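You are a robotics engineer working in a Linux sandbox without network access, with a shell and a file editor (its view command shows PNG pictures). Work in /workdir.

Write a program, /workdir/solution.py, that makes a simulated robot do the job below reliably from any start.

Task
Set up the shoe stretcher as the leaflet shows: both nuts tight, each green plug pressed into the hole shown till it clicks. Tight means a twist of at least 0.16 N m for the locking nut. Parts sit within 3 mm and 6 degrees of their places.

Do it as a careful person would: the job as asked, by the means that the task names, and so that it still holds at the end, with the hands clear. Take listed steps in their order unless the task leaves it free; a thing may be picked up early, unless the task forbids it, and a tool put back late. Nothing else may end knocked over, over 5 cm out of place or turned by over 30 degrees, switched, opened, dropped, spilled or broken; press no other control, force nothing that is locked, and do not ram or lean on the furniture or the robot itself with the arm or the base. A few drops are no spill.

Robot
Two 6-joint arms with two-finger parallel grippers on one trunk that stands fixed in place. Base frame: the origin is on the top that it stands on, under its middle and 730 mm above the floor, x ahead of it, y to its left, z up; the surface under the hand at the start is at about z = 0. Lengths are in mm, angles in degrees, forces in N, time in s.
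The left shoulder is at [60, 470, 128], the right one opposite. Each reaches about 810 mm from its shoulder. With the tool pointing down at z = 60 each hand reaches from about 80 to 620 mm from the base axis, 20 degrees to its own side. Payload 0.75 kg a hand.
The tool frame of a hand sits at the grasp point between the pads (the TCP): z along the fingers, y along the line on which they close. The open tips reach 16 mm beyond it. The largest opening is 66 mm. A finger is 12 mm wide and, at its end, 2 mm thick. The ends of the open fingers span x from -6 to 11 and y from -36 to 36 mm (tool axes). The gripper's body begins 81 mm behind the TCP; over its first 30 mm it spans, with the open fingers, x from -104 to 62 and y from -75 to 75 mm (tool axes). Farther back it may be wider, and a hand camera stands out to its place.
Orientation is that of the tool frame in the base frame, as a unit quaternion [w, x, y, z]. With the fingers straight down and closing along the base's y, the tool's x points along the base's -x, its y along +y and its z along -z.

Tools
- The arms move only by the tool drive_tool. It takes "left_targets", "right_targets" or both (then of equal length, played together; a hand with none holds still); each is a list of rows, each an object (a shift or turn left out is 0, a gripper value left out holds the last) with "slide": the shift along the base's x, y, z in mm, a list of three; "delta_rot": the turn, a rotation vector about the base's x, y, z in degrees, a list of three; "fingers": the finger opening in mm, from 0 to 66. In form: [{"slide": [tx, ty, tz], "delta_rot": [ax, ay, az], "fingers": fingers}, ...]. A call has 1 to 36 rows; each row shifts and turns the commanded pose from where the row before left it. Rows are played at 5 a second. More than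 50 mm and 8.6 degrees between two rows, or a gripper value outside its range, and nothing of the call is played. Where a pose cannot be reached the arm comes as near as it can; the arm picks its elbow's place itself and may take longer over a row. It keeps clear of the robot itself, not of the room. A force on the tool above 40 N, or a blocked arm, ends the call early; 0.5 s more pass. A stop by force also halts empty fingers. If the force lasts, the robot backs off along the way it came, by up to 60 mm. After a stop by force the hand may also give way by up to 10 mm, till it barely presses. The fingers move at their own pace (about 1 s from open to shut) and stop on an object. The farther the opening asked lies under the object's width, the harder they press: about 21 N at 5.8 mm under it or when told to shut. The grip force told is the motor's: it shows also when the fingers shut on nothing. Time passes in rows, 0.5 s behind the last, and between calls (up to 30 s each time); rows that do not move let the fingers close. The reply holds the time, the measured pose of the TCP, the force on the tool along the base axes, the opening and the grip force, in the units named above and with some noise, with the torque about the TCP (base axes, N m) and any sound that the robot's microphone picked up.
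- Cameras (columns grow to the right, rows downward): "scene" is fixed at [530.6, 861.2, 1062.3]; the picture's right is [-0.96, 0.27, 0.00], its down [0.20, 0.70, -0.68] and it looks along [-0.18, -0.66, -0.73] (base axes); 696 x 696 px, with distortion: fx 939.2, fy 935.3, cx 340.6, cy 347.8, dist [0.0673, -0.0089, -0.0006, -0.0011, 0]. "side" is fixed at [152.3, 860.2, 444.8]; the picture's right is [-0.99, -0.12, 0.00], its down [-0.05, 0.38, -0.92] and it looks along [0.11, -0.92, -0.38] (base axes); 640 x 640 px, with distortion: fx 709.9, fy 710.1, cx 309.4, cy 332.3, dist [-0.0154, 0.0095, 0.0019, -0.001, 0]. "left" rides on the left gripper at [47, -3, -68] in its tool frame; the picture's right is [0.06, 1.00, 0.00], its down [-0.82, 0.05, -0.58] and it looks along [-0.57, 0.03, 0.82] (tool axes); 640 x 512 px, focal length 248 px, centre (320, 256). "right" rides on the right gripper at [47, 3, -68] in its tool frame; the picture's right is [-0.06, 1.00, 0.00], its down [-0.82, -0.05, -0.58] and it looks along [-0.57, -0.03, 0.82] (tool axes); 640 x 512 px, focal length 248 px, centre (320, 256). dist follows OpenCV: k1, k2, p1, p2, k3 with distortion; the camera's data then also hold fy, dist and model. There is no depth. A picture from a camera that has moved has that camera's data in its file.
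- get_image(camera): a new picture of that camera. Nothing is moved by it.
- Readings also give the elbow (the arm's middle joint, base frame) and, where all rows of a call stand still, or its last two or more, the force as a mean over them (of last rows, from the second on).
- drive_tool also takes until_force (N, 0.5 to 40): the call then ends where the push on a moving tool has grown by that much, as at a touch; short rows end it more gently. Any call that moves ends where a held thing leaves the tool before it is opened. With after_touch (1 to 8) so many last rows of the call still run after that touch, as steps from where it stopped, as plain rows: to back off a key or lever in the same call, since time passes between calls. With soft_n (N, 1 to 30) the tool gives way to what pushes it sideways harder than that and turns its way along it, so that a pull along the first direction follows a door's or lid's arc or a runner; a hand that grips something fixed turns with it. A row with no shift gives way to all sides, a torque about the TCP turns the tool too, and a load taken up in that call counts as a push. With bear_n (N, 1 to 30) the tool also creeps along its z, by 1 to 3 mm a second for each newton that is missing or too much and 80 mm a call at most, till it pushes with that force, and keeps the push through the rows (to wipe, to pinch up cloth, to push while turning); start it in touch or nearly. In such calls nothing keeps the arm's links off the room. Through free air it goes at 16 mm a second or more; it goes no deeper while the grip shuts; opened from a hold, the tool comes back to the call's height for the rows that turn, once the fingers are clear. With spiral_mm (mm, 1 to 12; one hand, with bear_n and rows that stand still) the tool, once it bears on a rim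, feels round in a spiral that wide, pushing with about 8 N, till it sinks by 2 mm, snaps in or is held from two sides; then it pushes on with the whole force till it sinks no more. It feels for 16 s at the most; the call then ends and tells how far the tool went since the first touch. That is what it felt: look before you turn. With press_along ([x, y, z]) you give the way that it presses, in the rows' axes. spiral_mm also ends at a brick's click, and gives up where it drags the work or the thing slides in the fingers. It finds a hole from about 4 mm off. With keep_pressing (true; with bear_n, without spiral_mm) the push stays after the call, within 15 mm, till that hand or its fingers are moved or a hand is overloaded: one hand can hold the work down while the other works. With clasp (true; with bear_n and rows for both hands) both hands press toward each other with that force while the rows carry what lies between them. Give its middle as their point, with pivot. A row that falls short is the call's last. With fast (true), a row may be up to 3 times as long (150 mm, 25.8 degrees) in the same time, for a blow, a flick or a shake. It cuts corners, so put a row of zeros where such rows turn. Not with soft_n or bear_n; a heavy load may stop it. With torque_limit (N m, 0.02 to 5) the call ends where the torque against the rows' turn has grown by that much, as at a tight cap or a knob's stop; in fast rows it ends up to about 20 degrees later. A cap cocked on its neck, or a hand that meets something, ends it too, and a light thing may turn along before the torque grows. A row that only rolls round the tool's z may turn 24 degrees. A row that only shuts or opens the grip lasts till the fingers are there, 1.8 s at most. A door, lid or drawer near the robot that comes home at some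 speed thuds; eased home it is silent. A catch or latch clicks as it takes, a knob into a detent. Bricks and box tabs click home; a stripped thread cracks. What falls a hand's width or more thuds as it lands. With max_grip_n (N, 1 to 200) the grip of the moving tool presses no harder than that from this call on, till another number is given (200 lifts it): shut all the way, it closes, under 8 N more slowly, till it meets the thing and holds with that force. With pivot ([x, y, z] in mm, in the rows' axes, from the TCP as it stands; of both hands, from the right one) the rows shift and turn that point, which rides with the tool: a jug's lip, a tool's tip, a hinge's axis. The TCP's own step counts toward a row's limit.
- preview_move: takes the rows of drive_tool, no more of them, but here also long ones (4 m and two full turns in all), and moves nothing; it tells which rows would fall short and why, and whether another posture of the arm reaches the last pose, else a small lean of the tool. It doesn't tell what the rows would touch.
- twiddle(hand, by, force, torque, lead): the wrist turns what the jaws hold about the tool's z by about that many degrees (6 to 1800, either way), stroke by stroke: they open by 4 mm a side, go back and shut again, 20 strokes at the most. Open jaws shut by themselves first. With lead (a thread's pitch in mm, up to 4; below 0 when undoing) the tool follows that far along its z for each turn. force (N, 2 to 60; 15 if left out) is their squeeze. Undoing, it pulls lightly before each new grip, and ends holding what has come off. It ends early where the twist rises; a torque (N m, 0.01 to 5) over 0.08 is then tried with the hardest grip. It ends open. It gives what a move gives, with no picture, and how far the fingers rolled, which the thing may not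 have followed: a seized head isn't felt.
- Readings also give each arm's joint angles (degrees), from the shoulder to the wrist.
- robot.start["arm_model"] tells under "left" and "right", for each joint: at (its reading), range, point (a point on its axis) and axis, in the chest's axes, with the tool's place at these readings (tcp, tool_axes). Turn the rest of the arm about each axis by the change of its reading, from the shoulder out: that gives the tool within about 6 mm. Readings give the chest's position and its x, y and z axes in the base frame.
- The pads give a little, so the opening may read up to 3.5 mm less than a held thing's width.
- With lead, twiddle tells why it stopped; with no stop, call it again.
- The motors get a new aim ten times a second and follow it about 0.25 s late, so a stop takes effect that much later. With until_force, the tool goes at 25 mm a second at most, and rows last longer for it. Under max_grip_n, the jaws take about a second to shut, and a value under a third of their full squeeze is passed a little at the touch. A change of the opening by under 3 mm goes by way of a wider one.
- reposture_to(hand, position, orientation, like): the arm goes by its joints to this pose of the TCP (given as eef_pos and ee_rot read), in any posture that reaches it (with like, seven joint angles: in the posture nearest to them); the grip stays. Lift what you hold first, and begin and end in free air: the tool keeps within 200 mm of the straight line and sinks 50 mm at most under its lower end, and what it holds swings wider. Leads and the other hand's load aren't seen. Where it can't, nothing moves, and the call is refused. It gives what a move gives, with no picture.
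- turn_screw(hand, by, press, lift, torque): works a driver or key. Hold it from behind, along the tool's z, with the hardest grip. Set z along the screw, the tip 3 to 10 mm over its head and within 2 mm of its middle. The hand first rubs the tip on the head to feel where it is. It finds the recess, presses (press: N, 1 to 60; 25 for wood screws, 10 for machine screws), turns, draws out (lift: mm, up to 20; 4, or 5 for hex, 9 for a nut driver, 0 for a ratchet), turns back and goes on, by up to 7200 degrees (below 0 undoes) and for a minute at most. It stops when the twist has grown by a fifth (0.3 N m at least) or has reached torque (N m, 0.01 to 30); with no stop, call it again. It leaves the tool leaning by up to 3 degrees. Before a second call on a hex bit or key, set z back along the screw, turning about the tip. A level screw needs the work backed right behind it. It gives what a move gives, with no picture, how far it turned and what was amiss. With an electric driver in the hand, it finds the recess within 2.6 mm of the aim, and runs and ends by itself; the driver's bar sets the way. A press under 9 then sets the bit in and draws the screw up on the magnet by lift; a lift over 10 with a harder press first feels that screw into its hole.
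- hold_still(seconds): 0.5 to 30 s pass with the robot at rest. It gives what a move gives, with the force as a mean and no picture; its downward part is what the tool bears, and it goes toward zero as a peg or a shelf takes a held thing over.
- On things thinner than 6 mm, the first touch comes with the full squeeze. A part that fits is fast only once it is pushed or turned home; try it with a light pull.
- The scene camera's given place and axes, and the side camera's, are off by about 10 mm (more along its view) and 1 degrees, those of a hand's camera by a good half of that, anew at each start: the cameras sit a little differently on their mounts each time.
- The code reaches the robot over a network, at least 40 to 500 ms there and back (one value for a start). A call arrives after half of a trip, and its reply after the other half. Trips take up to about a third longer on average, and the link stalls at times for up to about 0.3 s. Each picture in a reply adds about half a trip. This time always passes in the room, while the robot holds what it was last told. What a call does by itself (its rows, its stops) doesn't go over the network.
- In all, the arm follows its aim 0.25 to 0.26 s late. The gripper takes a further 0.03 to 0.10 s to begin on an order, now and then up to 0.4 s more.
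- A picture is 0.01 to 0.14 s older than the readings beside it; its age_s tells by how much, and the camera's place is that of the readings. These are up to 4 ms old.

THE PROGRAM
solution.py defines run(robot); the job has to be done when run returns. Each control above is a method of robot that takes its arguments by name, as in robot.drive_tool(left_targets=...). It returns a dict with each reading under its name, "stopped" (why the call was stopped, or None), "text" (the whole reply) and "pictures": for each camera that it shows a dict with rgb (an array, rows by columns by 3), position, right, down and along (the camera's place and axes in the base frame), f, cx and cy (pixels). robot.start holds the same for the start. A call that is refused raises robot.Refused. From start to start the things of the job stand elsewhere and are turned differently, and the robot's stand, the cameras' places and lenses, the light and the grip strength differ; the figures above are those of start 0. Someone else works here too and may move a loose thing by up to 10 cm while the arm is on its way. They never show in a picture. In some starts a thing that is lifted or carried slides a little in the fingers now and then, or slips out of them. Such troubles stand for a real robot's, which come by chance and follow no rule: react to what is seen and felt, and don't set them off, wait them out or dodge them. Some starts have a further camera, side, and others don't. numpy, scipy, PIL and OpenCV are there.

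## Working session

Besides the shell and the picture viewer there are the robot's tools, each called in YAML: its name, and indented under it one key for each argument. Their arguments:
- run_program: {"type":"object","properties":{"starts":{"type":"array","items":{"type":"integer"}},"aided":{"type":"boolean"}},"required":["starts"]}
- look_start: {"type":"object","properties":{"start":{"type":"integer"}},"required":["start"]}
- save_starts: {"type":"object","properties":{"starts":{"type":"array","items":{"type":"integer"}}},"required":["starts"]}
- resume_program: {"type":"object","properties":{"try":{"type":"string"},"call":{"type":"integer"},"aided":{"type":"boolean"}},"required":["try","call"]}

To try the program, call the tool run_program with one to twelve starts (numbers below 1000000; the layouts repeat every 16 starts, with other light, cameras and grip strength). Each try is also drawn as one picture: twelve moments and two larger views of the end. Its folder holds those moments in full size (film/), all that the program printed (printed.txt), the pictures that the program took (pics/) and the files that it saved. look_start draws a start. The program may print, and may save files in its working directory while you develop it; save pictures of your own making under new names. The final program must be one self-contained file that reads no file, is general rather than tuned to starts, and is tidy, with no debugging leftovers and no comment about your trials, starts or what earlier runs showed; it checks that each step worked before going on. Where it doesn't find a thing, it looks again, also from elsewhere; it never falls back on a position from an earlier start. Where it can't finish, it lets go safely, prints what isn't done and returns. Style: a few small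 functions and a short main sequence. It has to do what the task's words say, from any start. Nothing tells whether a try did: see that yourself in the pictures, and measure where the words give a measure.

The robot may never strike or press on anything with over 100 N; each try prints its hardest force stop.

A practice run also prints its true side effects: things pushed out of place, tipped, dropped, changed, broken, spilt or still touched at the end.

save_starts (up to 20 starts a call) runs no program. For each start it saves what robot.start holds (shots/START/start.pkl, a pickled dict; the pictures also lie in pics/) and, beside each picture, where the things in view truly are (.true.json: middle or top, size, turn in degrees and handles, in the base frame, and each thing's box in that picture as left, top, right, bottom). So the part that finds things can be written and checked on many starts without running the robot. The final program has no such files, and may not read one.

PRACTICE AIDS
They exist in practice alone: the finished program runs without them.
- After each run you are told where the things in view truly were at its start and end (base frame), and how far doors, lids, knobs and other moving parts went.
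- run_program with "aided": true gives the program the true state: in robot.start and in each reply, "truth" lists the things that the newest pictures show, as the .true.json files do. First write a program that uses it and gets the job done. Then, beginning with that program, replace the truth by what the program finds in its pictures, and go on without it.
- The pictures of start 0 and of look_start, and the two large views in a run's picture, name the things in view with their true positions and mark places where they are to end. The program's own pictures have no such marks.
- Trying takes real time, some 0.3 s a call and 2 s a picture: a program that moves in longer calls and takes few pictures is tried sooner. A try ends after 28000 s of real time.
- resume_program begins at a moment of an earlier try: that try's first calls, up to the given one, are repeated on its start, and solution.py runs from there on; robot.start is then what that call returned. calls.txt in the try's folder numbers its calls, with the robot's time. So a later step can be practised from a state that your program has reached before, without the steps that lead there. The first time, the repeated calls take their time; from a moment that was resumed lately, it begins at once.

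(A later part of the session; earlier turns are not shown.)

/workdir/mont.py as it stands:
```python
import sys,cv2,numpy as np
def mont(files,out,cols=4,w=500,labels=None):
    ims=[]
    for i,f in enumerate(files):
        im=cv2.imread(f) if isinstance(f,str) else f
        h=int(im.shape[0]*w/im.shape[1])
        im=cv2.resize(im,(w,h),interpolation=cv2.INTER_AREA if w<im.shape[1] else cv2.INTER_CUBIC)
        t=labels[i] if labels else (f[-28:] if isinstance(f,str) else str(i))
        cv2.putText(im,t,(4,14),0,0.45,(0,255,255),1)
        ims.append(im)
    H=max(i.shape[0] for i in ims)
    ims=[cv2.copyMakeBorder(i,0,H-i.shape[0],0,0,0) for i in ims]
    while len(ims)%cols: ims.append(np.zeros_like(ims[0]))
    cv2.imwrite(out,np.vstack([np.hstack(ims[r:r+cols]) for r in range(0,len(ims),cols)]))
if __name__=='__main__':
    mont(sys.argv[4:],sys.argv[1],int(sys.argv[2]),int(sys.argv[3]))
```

View /workdir/tmp/a.png

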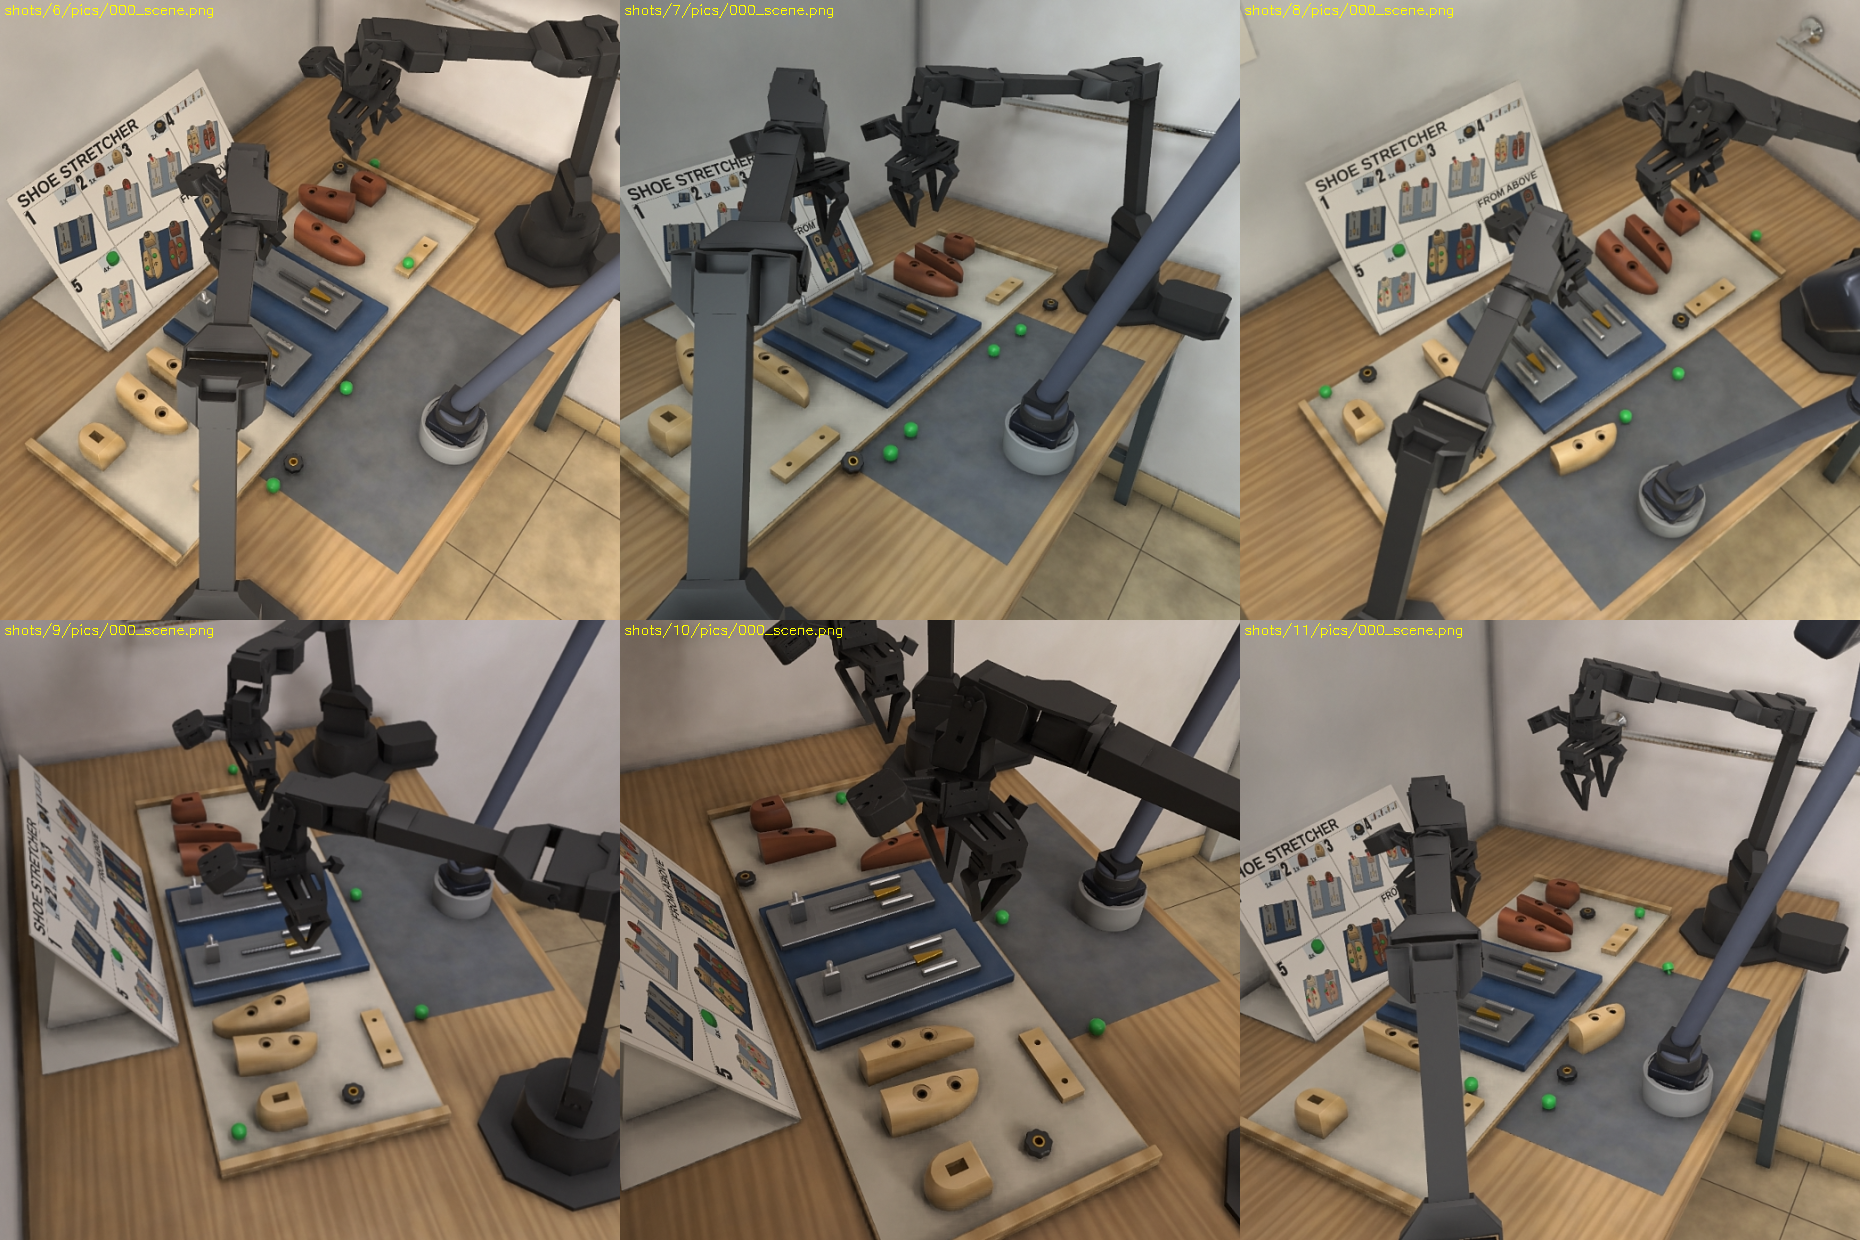

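View /workdir/tmp/b.png

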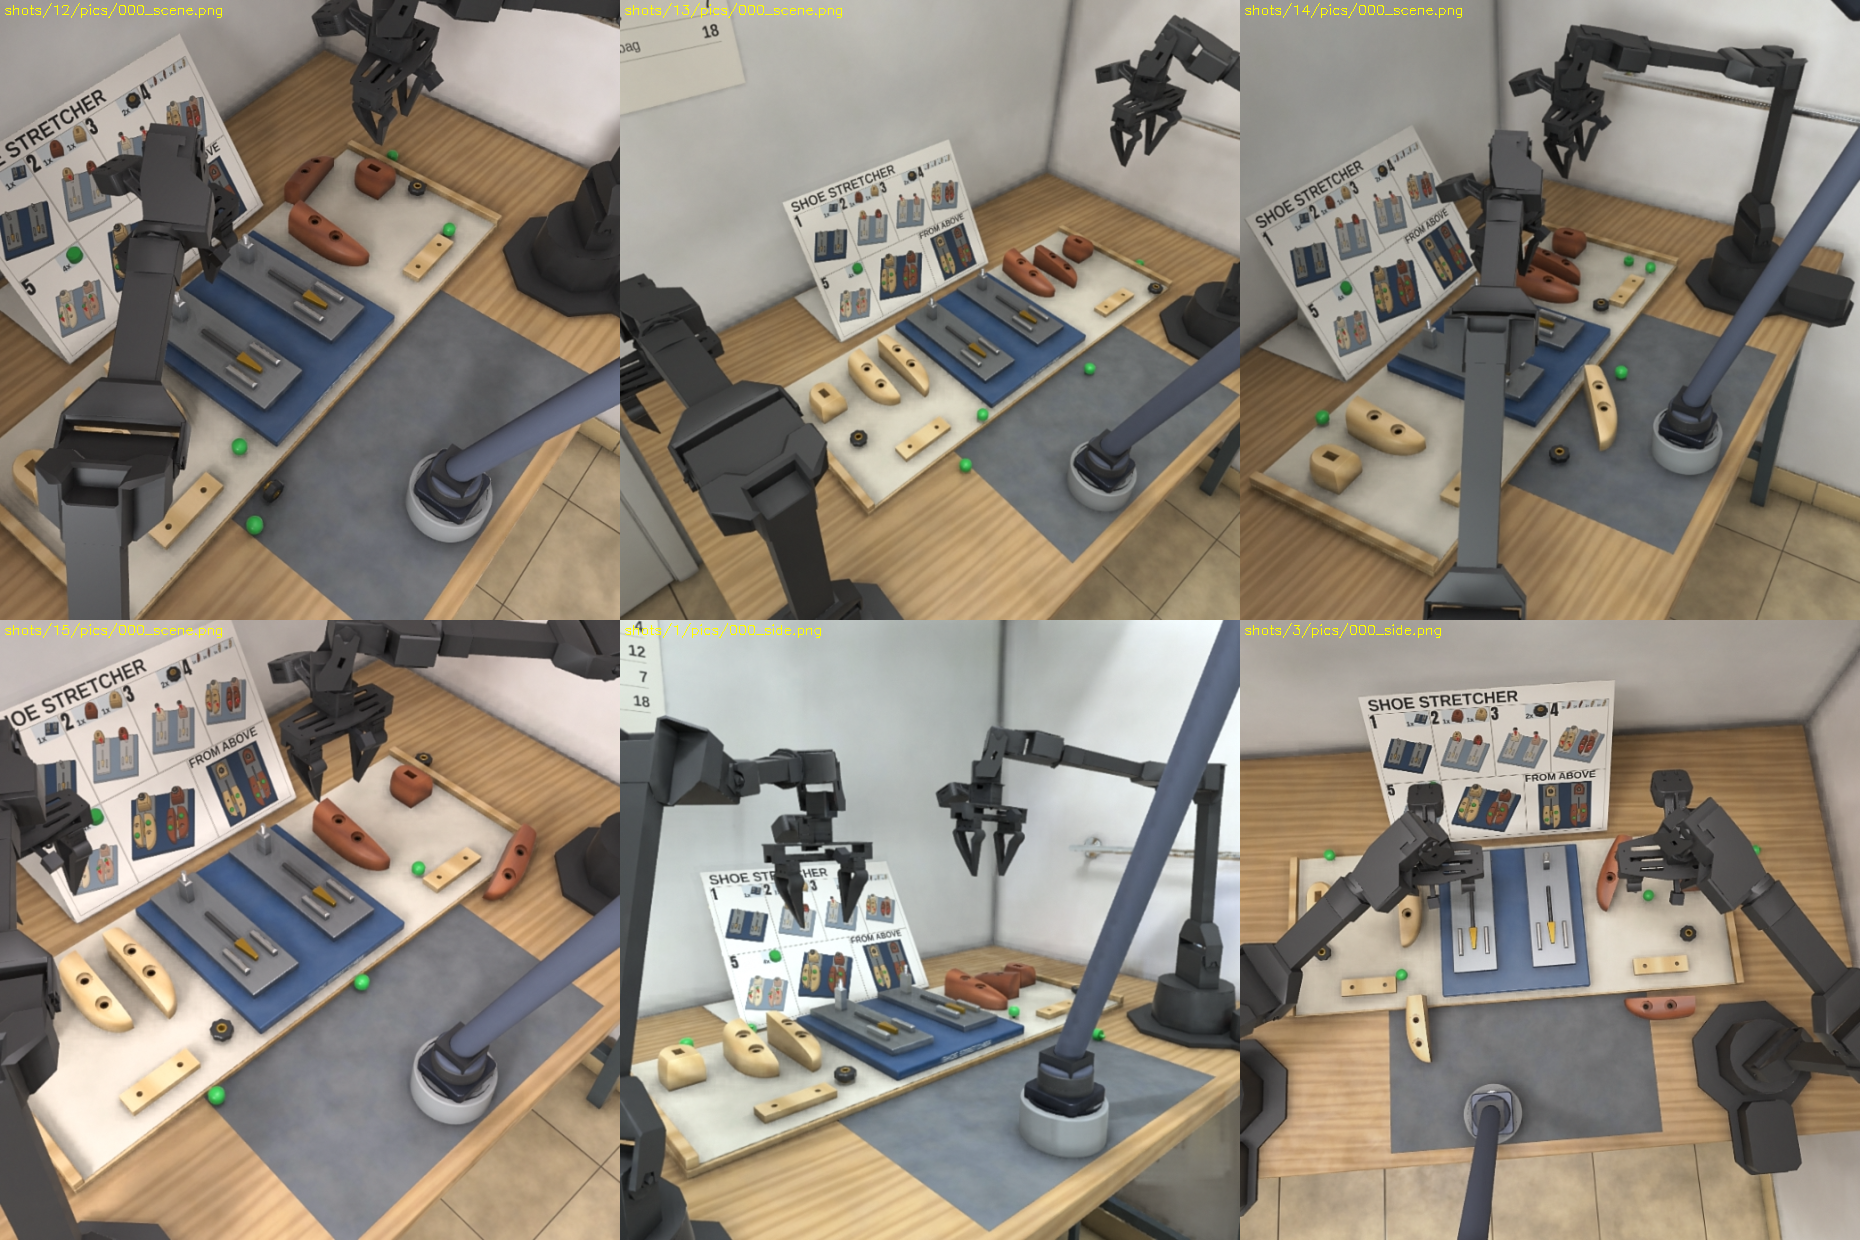

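```bash
cd /workdir; ls -R runs; python3 mont.py tmp/a.png 2 900 runs/002_start1/pics/000_{scene,side,left,right}.png; ls shots/*/pics/*side.png | wc -l
python3 - <<'E'
import cv2,sys
sys.path.insert(0,'/workdir')
from mont import mont
ims=[]
for s in range(16):
    im=cv2.imread(f'shots/{s}/pics/000_left.png')
    ims.append(cv2.rotate(im,cv2.ROTATE_180))
mont(ims,'tmp/b.png',4,480)
E
```

```text
runs:
002_start1

runs/002_start1:
pics

runs/002_start1/pics:
000_left.json
000_left.png
000_right.json
000_right.png
000_scene.json
000_scene.png
000_side.json
000_side.png
16
```

View /workdir/tmp/a.png

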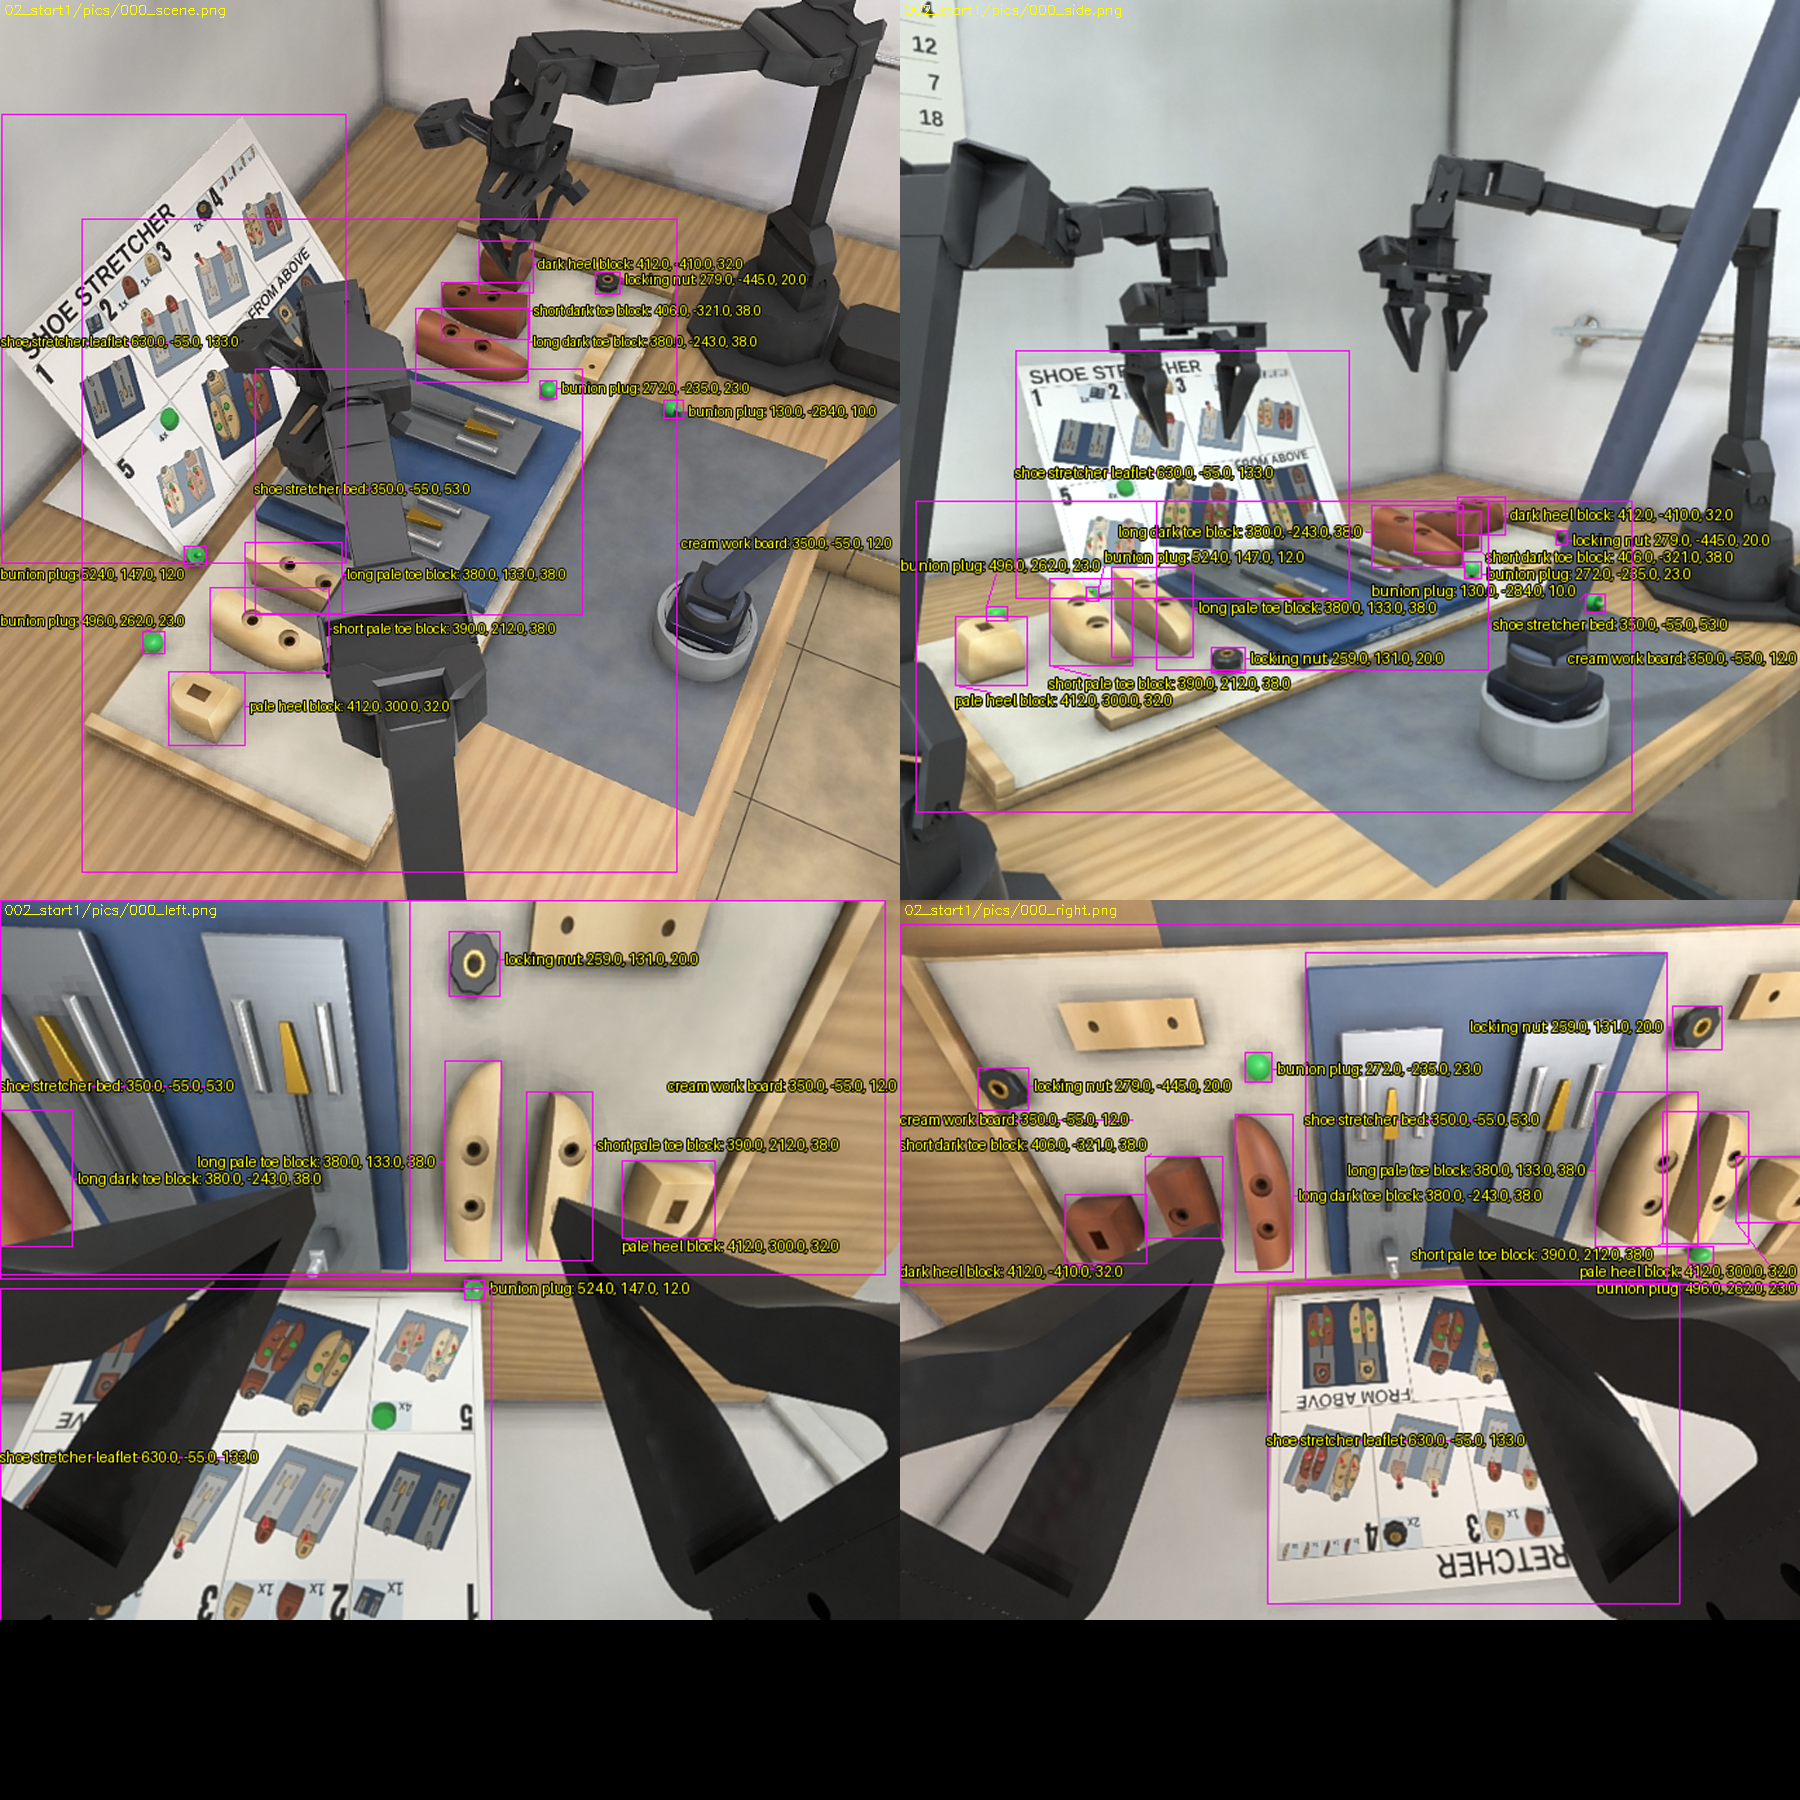

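```bash
cd /workdir; cat > devlib.py <<'E'
import numpy as np, cv2, time, pickle, os, sys
from scipy.spatial.transform import Rotation as Rot
np.set_printoptions(precision=1, suppress=True, linewidth=200)
DOWN = np.diag([-1., 1, -1])
def Rz(a): return Rot.from_euler('z', a, degrees=True).as_matrix()
def Ry(a): return Rot.from_euler('y', a, degrees=True).as_matrix()
def Rx(a): return Rot.from_euler('x', a, degrees=True).as_matrix()
def rv(R): return Rot.from_matrix(R).as_rotvec(degrees=True)
def pose(r, h):
    q = r[h + '_ee_rot']
    return np.array(r[h + '_eef_pos']), Rot.from_quat([q[1], q[2], q[3], q[0]]).as_matrix()
class Dev:
    def __init__(s, robot):
        s.robot = robot; s.r = robot.start; s.log = []
    def call(s, name, **k):
        t = time.time()
        r = getattr(s.robot, name)(**k)
        if 'left_eef_pos' in r: s.r = r
        s.log.append((name, k, {a: b for a, b in r.items() if a != 'pictures'}))
        s.dt = time.time() - t
        return r
    def go(s, h, p, R=None, fingers=None, step=30, n=None, tail=0, **k):
        p0, R0 = pose(s.r, h)
        d = np.array(p, float) - p0
        w = rv(R @ R0.T) if R is not None else np.zeros(3)
        n = n or int(max(1, np.ceil(np.linalg.norm(d) / step), np.ceil(np.linalg.norm(w) / 8)))
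        rows = [dict(slide=list(d / n), delta_rot=list(w / n)) for _ in range(n)] + [dict(slide=[0,0,0]) for _ in range(tail)]
        if fingers is not None: rows[0]['fingers'] = fingers
        for i in range(0, len(rows), 36):
            r = s.call('drive_tool', **{h + '_targets': rows[i:i+36]}, **k)
        p1, R1 = pose(r, h)
        print('go', h, np.array(p, float), 'err', p1 - p, rv(R1 @ R.T) if R is not None else '', 'F', r[h + '_force'], 'stop', r['stopped'], 't', r['time_s'], 'real %.1f' % s.dt, list(r.get('pictures', {})))
        return r
    def dump(s):
        pickle.dump(s.log, open('log.pkl', 'wb'))
E
cat > exp.py <<'E'
def run(robot):
    d = Dev(robot)
    print(os.getcwd(), sys.version, os.cpu_count(), [m for m in dir(robot) if m[0] != '_'])
    r = d.go('right', [330, -161, 230], DOWN)
    print(r['text']); print(r.keys())
    r = d.go('left', [300, 250, 256], DOWN)
    r = d.go('right', [460, -160, 170], Ry(-30) @ DOWN)
    r = d.call('get_image', camera='right'); print(r['text'], r.keys(), d.dt)
    r = d.go('right', [500, -160, 110], Ry(-45) @ DOWN)
    r = d.call('get_image', camera='right')
    r = d.go('right', [500, -30, 130], Ry(-45) @ DOWN)
    r = d.call('get_image', camera='right')
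    r = d.go('right', [540, -160, 210], Ry(-45) @ DOWN)
    r = d.call('get_image', camera='right')
    r = d.go('right', [540, -50, 210], Ry(-45) @ DOWN)
    r = d.call('get_image', camera='right')
    r = d.go('right', [330, -250, 230], DOWN)
    r = d.go('left', [500, 100, 130], Ry(-45) @ DOWN)
    r = d.call('get_image', camera='left')
    r = d.go('left', [540, 50, 210], Ry(-45) @ DOWN)
    r = d.call('get_image', camera='left')
    r = d.go('left', [300, 250, 256], DOWN)
    d.dump()
E
cat devlib.py exp.py > solution.py
```

```text
(no output)
```

run_program:
  starts: [0]
  aided: true

```text
start 0: the program ran to its end; ended at 21 s after 18 calls; force stops 0; side effects: none; picture: runs/003_start0/film.png
truly, at the start (base frame, mm): long pale toe block middle [380.0, 133.0, 38.0], turned -90.0 degrees; short pale toe block middle [390.0, 212.0, 38.0], turned -90.0 degrees; pale heel block middle [412.0, 300.0, 32.0], turned -90.0 degrees; long dark toe block middle [139.0, -234.0, 33.0], turned -82.0 degrees; short dark toe block middle [390.0, -322.0, 38.0], turned -90.0 degrees; dark heel block middle [412.0, -410.0, 32.0], turned -90.0 degrees; bunion plug middle [482.0, 210.0, 23.0], turned 95.0 degrees; bunion plug middle [165.0, 186.0, 11.0], turned 116.0 degrees; locking nut middle [180.0, 142.0, 8.0], turned -101.0 degrees; bunion plug middle [491.0, -334.0, 23.0], turned 74.0 degrees; bunion plug middle [415.0, -243.0, 23.0], turned 70.0 degrees; locking nut middle [516.0, -414.0, 14.0], turned 66.0 degrees; shoe stretcher bed middle [350.0, -55.0, 53.0], turned -90.0 degrees; cream work board middle [350.0, -55.0, 12.0], turned -90.0 degrees; shoe stretcher leaflet middle [628.0, -26.0, 133.0], turned -92.0 degrees
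truly, at the end (base frame, mm): long pale toe block middle [380.0, 133.0, 38.0], turned -90.0 degrees; short pale toe block middle [390.0, 212.0, 38.0], turned -90.0 degrees; pale heel block middle [412.0, 300.0, 32.0], turned -90.0 degrees; long dark toe block middle [139.0, -234.0, 33.0], turned -82.0 degrees; short dark toe block middle [390.0, -322.0, 38.0], turned -90.0 degrees; dark heel block middle [412.0, -410.0, 32.0], turned -90.0 degrees; bunion plug middle [482.0, 210.0, 23.0], turned 95.0 degrees; bunion plug middle [165.0, 186.0, 11.0], turned 116.0 degrees; locking nut middle [180.0, 142.0, 8.0], turned -101.0 degrees; bunion plug middle [491.0, -334.0, 23.0], turned 74.0 degrees; bunion plug middle [415.0, -243.0, 23.0], turned 70.0 degrees; locking nut middle [516.0, -414.0, 14.0], turned 66.0 degrees; shoe stretcher bed middle [350.0, -55.0, 53.0], turned -90.0 degrees; cream work board middle [350.0, -55.0, 12.0], turned -90.0 degrees; shoe stretcher leaflet middle [628.0, -26.0, 133.0], turned -92.0 degrees
used', 'start']
go right [ 330. -161.  230.] err [-2.1 -2.4  0.3] [-0.3  0.1 -0.1] F [-4.8, -5.3, -3.4] stop None t 0.9 real 1.1 []
time_s: 0.9
left_eef_pos: [341.4, 89.7, 255.0]
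left_ee_rot: [-0.005, 0.002, 1.0, 0.007]
left_force: [2.4, -3.2, 1.5]
left_ft_torque: [0.08, -0.03, -0.02]
left_opening: 66.0
left_grasp_force: 0.1
left_joint angles: [53.5, 27.0, 0.0, 46.3, 0.0, 107.8, 53.2]
left_elbow: [172.7, 318.1, 364.6]
right_eef_pos: [327.9, -163.4, 230.3]
right_ee_rot: [-0.001, 0.001, 1.0, -0.003]
right_force: [-4.8, -5.3, -3.4]
right_ft_torque: [-0.16, 0.05, -0.01]
right_opening: 65.9
right_grasp_force: 0.1
right_joint angles: [48.9, 9.6, 0.0, 77.3, 0.0, 93.4, 49.0]
right_elbow: [131.1, -388.5, 415.0]
right joints allow a turn about the tool's z of: [120.0, -220.0]
chest position: [-0.1, 0.2, 128.0]
chest axes: [[1.0, 0.0, 0.0], [0.0, 1.0, 0.0], [0.0, 0.0, 1.0]]
dict_keys(['stopped', 'text', 'time_s', 'left_eef_pos', 'left_ee_rot', 'left_force', 'left_ft_torque', 'left_opening', 'left_grasp_force', 'left_joint angles', 'left_elbow', 'right_eef_pos', 'right_ee_rot', 'right_force', 'right_ft_torque', 'right_opening', 'right_grasp_force', 'right_joint angles', 'right_elbow', "right joints allow a turn about the tool's z of", 'chest position', 'chest axes', 'truth', 'pictures'])
go left [300. 250. 256.] err [ 0.6 -1.5  2.9] [0.2 0.2 0.3] F [4.3, -5.4, 4.3] stop None t 2.7 real 2.0 []
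go right [ 460. -160.  170.] err [-0.1  0.9  1.3] [0.5 0.2 0.6] F [0.2, 0.2, 3.0] stop None t 4.3 real 1.7 []
taken dict_keys(['stopped', 'text', 'taken', 'truth', 'pictures']) 1.0929179191589355
go right [ 500. -160.  110.] err [1.3 0.4 1.8] [ 0.2 -0.4 -0.4] F [1.6, 0.8, 3.4] stop None t 5.7 real 1.3 []
go right [500. -30. 130.] err [-1.  -2.7 -4.6] [-0.6  0.2  0.4] F [-7.0, -8.8, -0.7] stop None t 7.4 real 1.9 []
go right [ 540. -160.  210.] err [  2.7   0.1 -10.8] [-0.8  0.7 -0.1] F [7.9, 7.5, 1.3] stop None t 9.3 real 2.1 []
go right [540. -50. 210.] err [-5.7  2.3  6. ] [ 0.7 -0.4  0.4] F [-8.2, -10.9, -4.6] stop None t 10.7 real 1.8 []
go right [ 330. -250.  230.] err [6.6 2.3 3.5] [-0.5 -0.5 -1. ] F [5.2, 5.0, 1.9] stop None t 13.4 real 3.5 []
go left [500. 100. 130.] err [-2.9  9.9 -3.2] [ 0.3  0.1 -0.7] F [-4.9, 6.1, 1.1] stop None t 16.3 real 2.8 []
go left [540.  50. 210.] err [ 1.9 -3.8 -0.1] [ 0.3 -0.  -0.4] F [-9.3, 11.0, -3.4] stop None t 17.7 real 1.6 []
go left [300. 250. 256.] err [ 2.5 -6.9  3.9] [ 0.  -0.8  1.1] F [4.9, -6.0, 3.8] stop None t 20.6 real 3.1 []
```

```bash
cd /workdir; ls -R runs/003_start0; head -3 runs/003_start0/printed.txt; cat runs/003_start0/calls.txt | cut -c1-200 | head; python3 - <<'E'
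import cv2,sys,glob
from mont import mont
fs=sorted(glob.glob('runs/003_start0/pics/*.png'))
fs=[f for f in fs if '000_' not in f]
mont([cv2.rotate(cv2.imread(f),cv2.ROTATE_180) for f in fs],'tmp/a.png',3,640,fs)
E
```

```text
runs/003_start0:
calls.txt
film
film.png
log.pkl
pics
printed.txt
solution.py

runs/003_start0/film:
00_0s.png
01_0s.png
02_6s.png
03_6s.png
04_6s.png
05_11s.png
06_11s.png
07_16s.png
08_16s.png
09_16s.png
10_21s.png
11_21s.png

runs/003_start0/pics:
000_left.json
000_left.png
000_right.json
000_right.png
000_scene.json
000_scene.png
000_side.json
000_side.png
004_right.json
004_right.png
007_right.json
007_right.png
009_right.json
009_right.png
011_right.json
011_right.png
013_right.json
013_right.png
018_left.json
018_left.png
020_left.json
020_left.png
/workdir/runs/003_start0 3.13.15 (main, Aug  5 2026, 12:25:43) [GCC 15.3.0] 2 ['Refused', 'start']
go right [ 330. -161.  230.] err [-2.1 -2.4  0.3] [-0.3  0.1 -0.1] F [-4.8, -5.3, -3.4] stop None t 0.9 real 1.1 []
time_s: 0.9
1 0.9 s drive_tool
2 2.7 s drive_tool
3 4.3 s drive_tool
4 4.3 s get_image
5 5.7 s drive_tool
6 5.8 s get_image
7 7.4 s drive_tool
8 7.5 s get_image
9 9.3 s drive_tool
10 9.3 s get_image
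```

View /workdir/tmp/a.png

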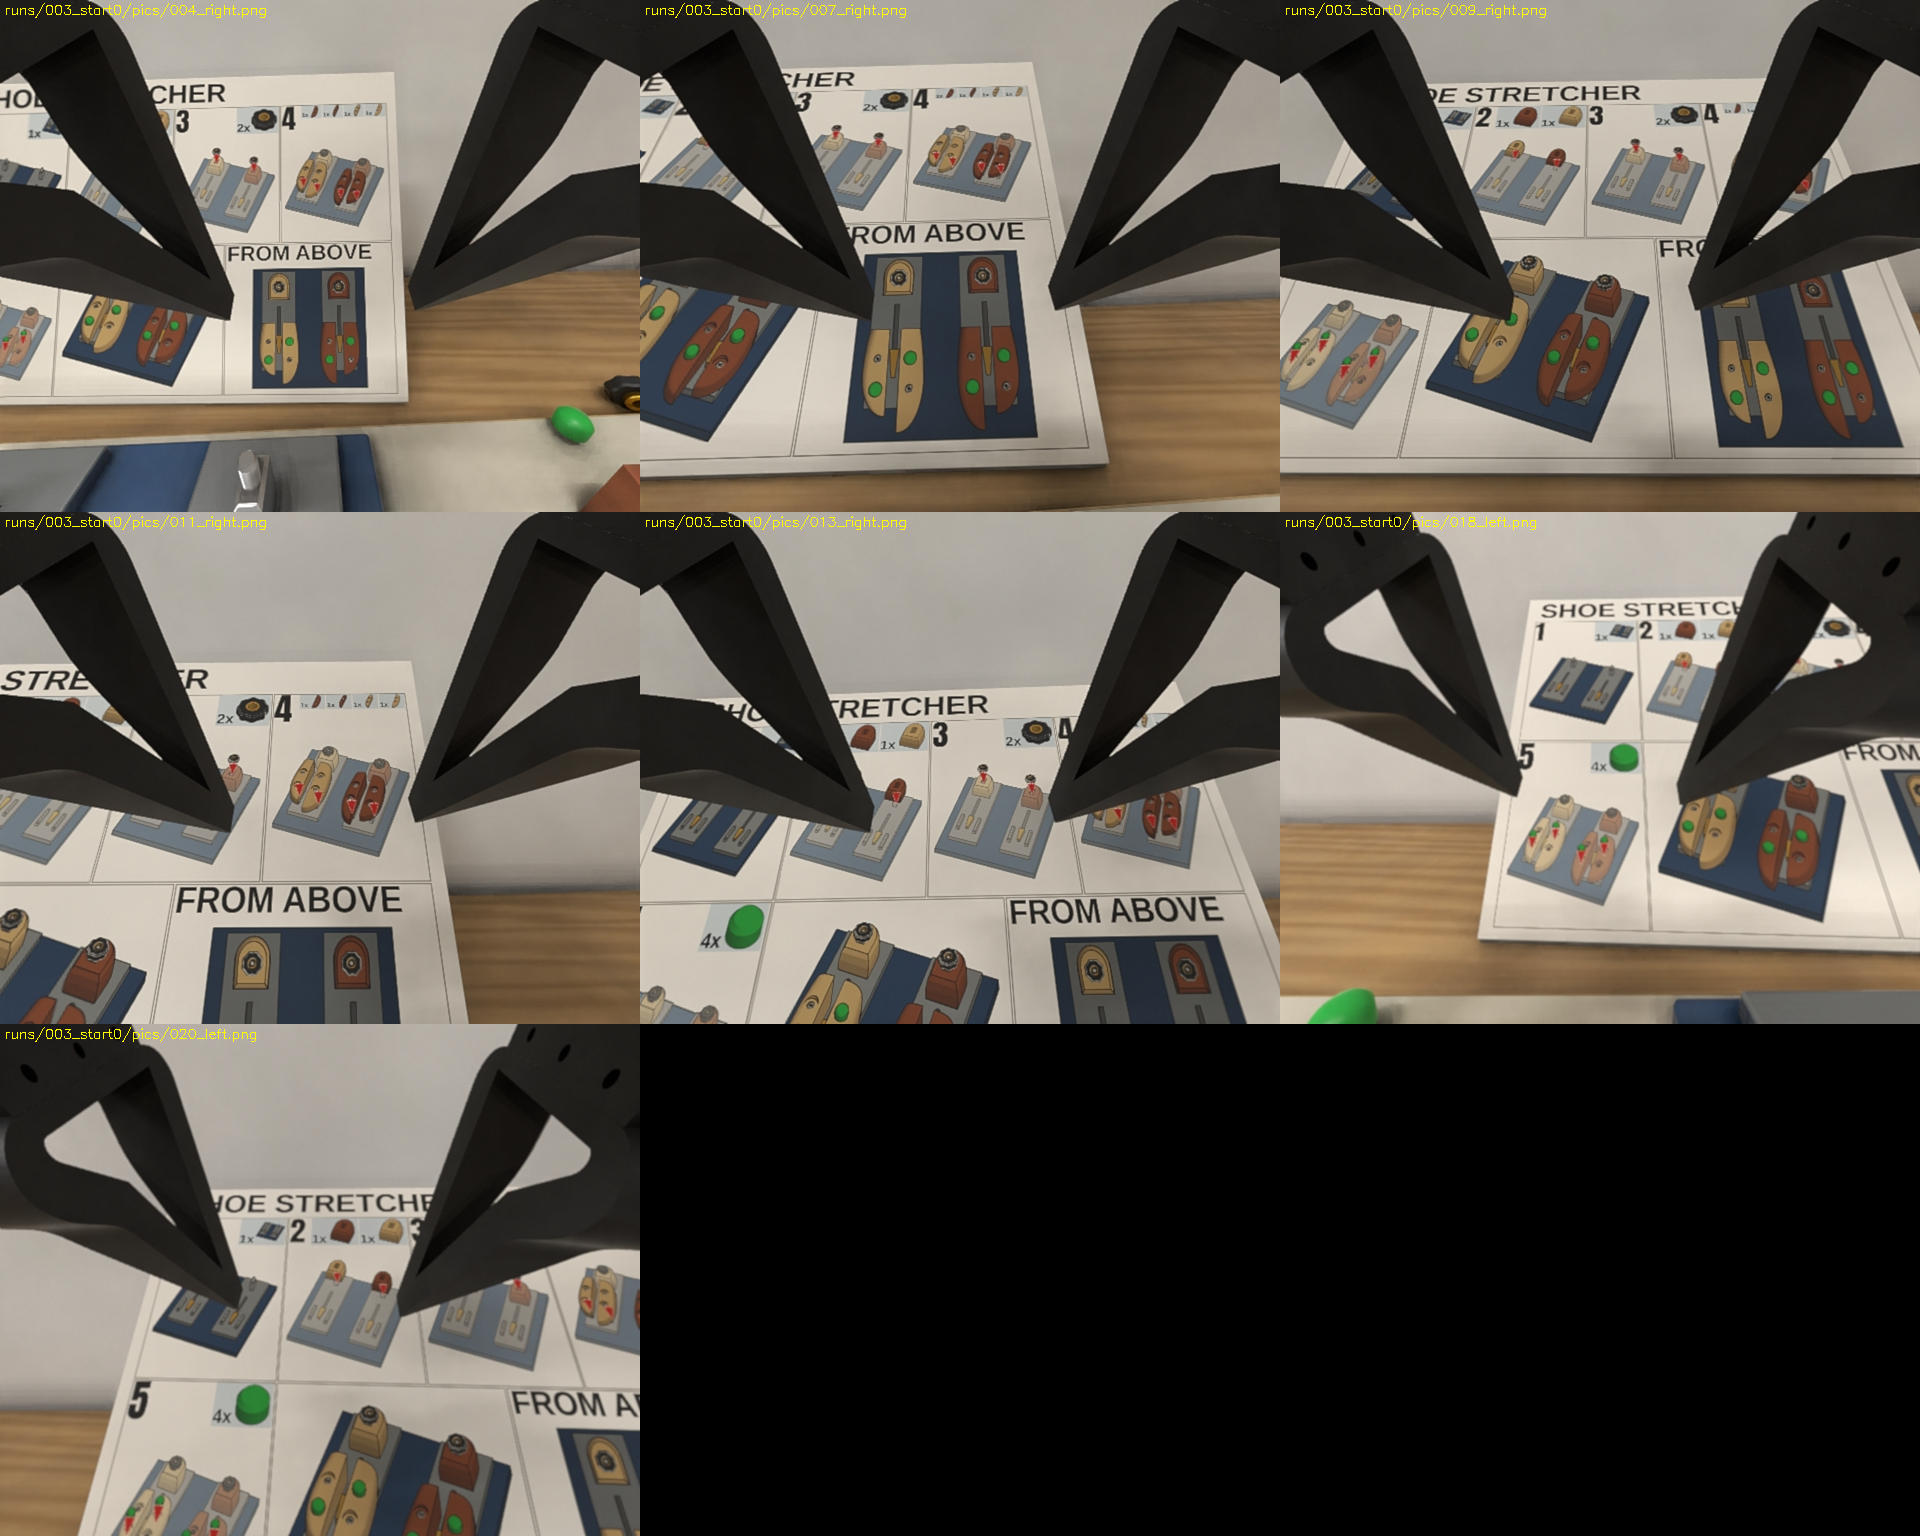

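```bash
cd /workdir; python3 - <<'E'
import cv2,sys,glob,pickle,json,numpy as np
from mont import mont
im=cv2.rotate(cv2.imread('runs/003_start0/pics/007_right.png'),cv2.ROTATE_180)
src=np.float32([[240,256],[377,250],[398,437],[203,443]]); dst=np.float32([[20,20],[830,20],[830,860],[20,860]])
a=cv2.warpPerspective(im,cv2.getPerspectiveTransform(src,dst),(850,880),flags=cv2.INTER_CUBIC)
cv2.imwrite('tmp/a.png',a)
ims=[];lab=[]
for s in range(16):
    d=pickle.load(open(f'shots/{s}/start.pkl','rb'))
    L=None
    for f in glob.glob(f'shots/{s}/pics/*.true.json'):
        for t in json.load(open(f))['things']:
            if 'leaflet' in t['name']: L=t
    c=np.array(L['centre']) if L else np.array([630,-100,133.])
    for cam in ['scene','left','right']:
        p=d['pictures'][cam]
        u,v=np.meshgrid(np.linspace(120,-230,350),np.linspace(.55,-.05,170))
        P=np.stack([c[0]-96+v*170,c[1]+u,v*265],-1)-p['position']
        z=P@p['along']
        ims.append(cv2.remap(p['rgb'][...,::-1],(P@p['right']/z*p['f']+p['cx']).astype('f4'),(P@p['down']/z*p['f']+p['cy']).astype('f4'),cv2.INTER_CUBIC)); lab.append(f'{s} {cam}')
mont(ims,'tmp/b.png',6,330,lab)
E
```

```text
(no output)
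```

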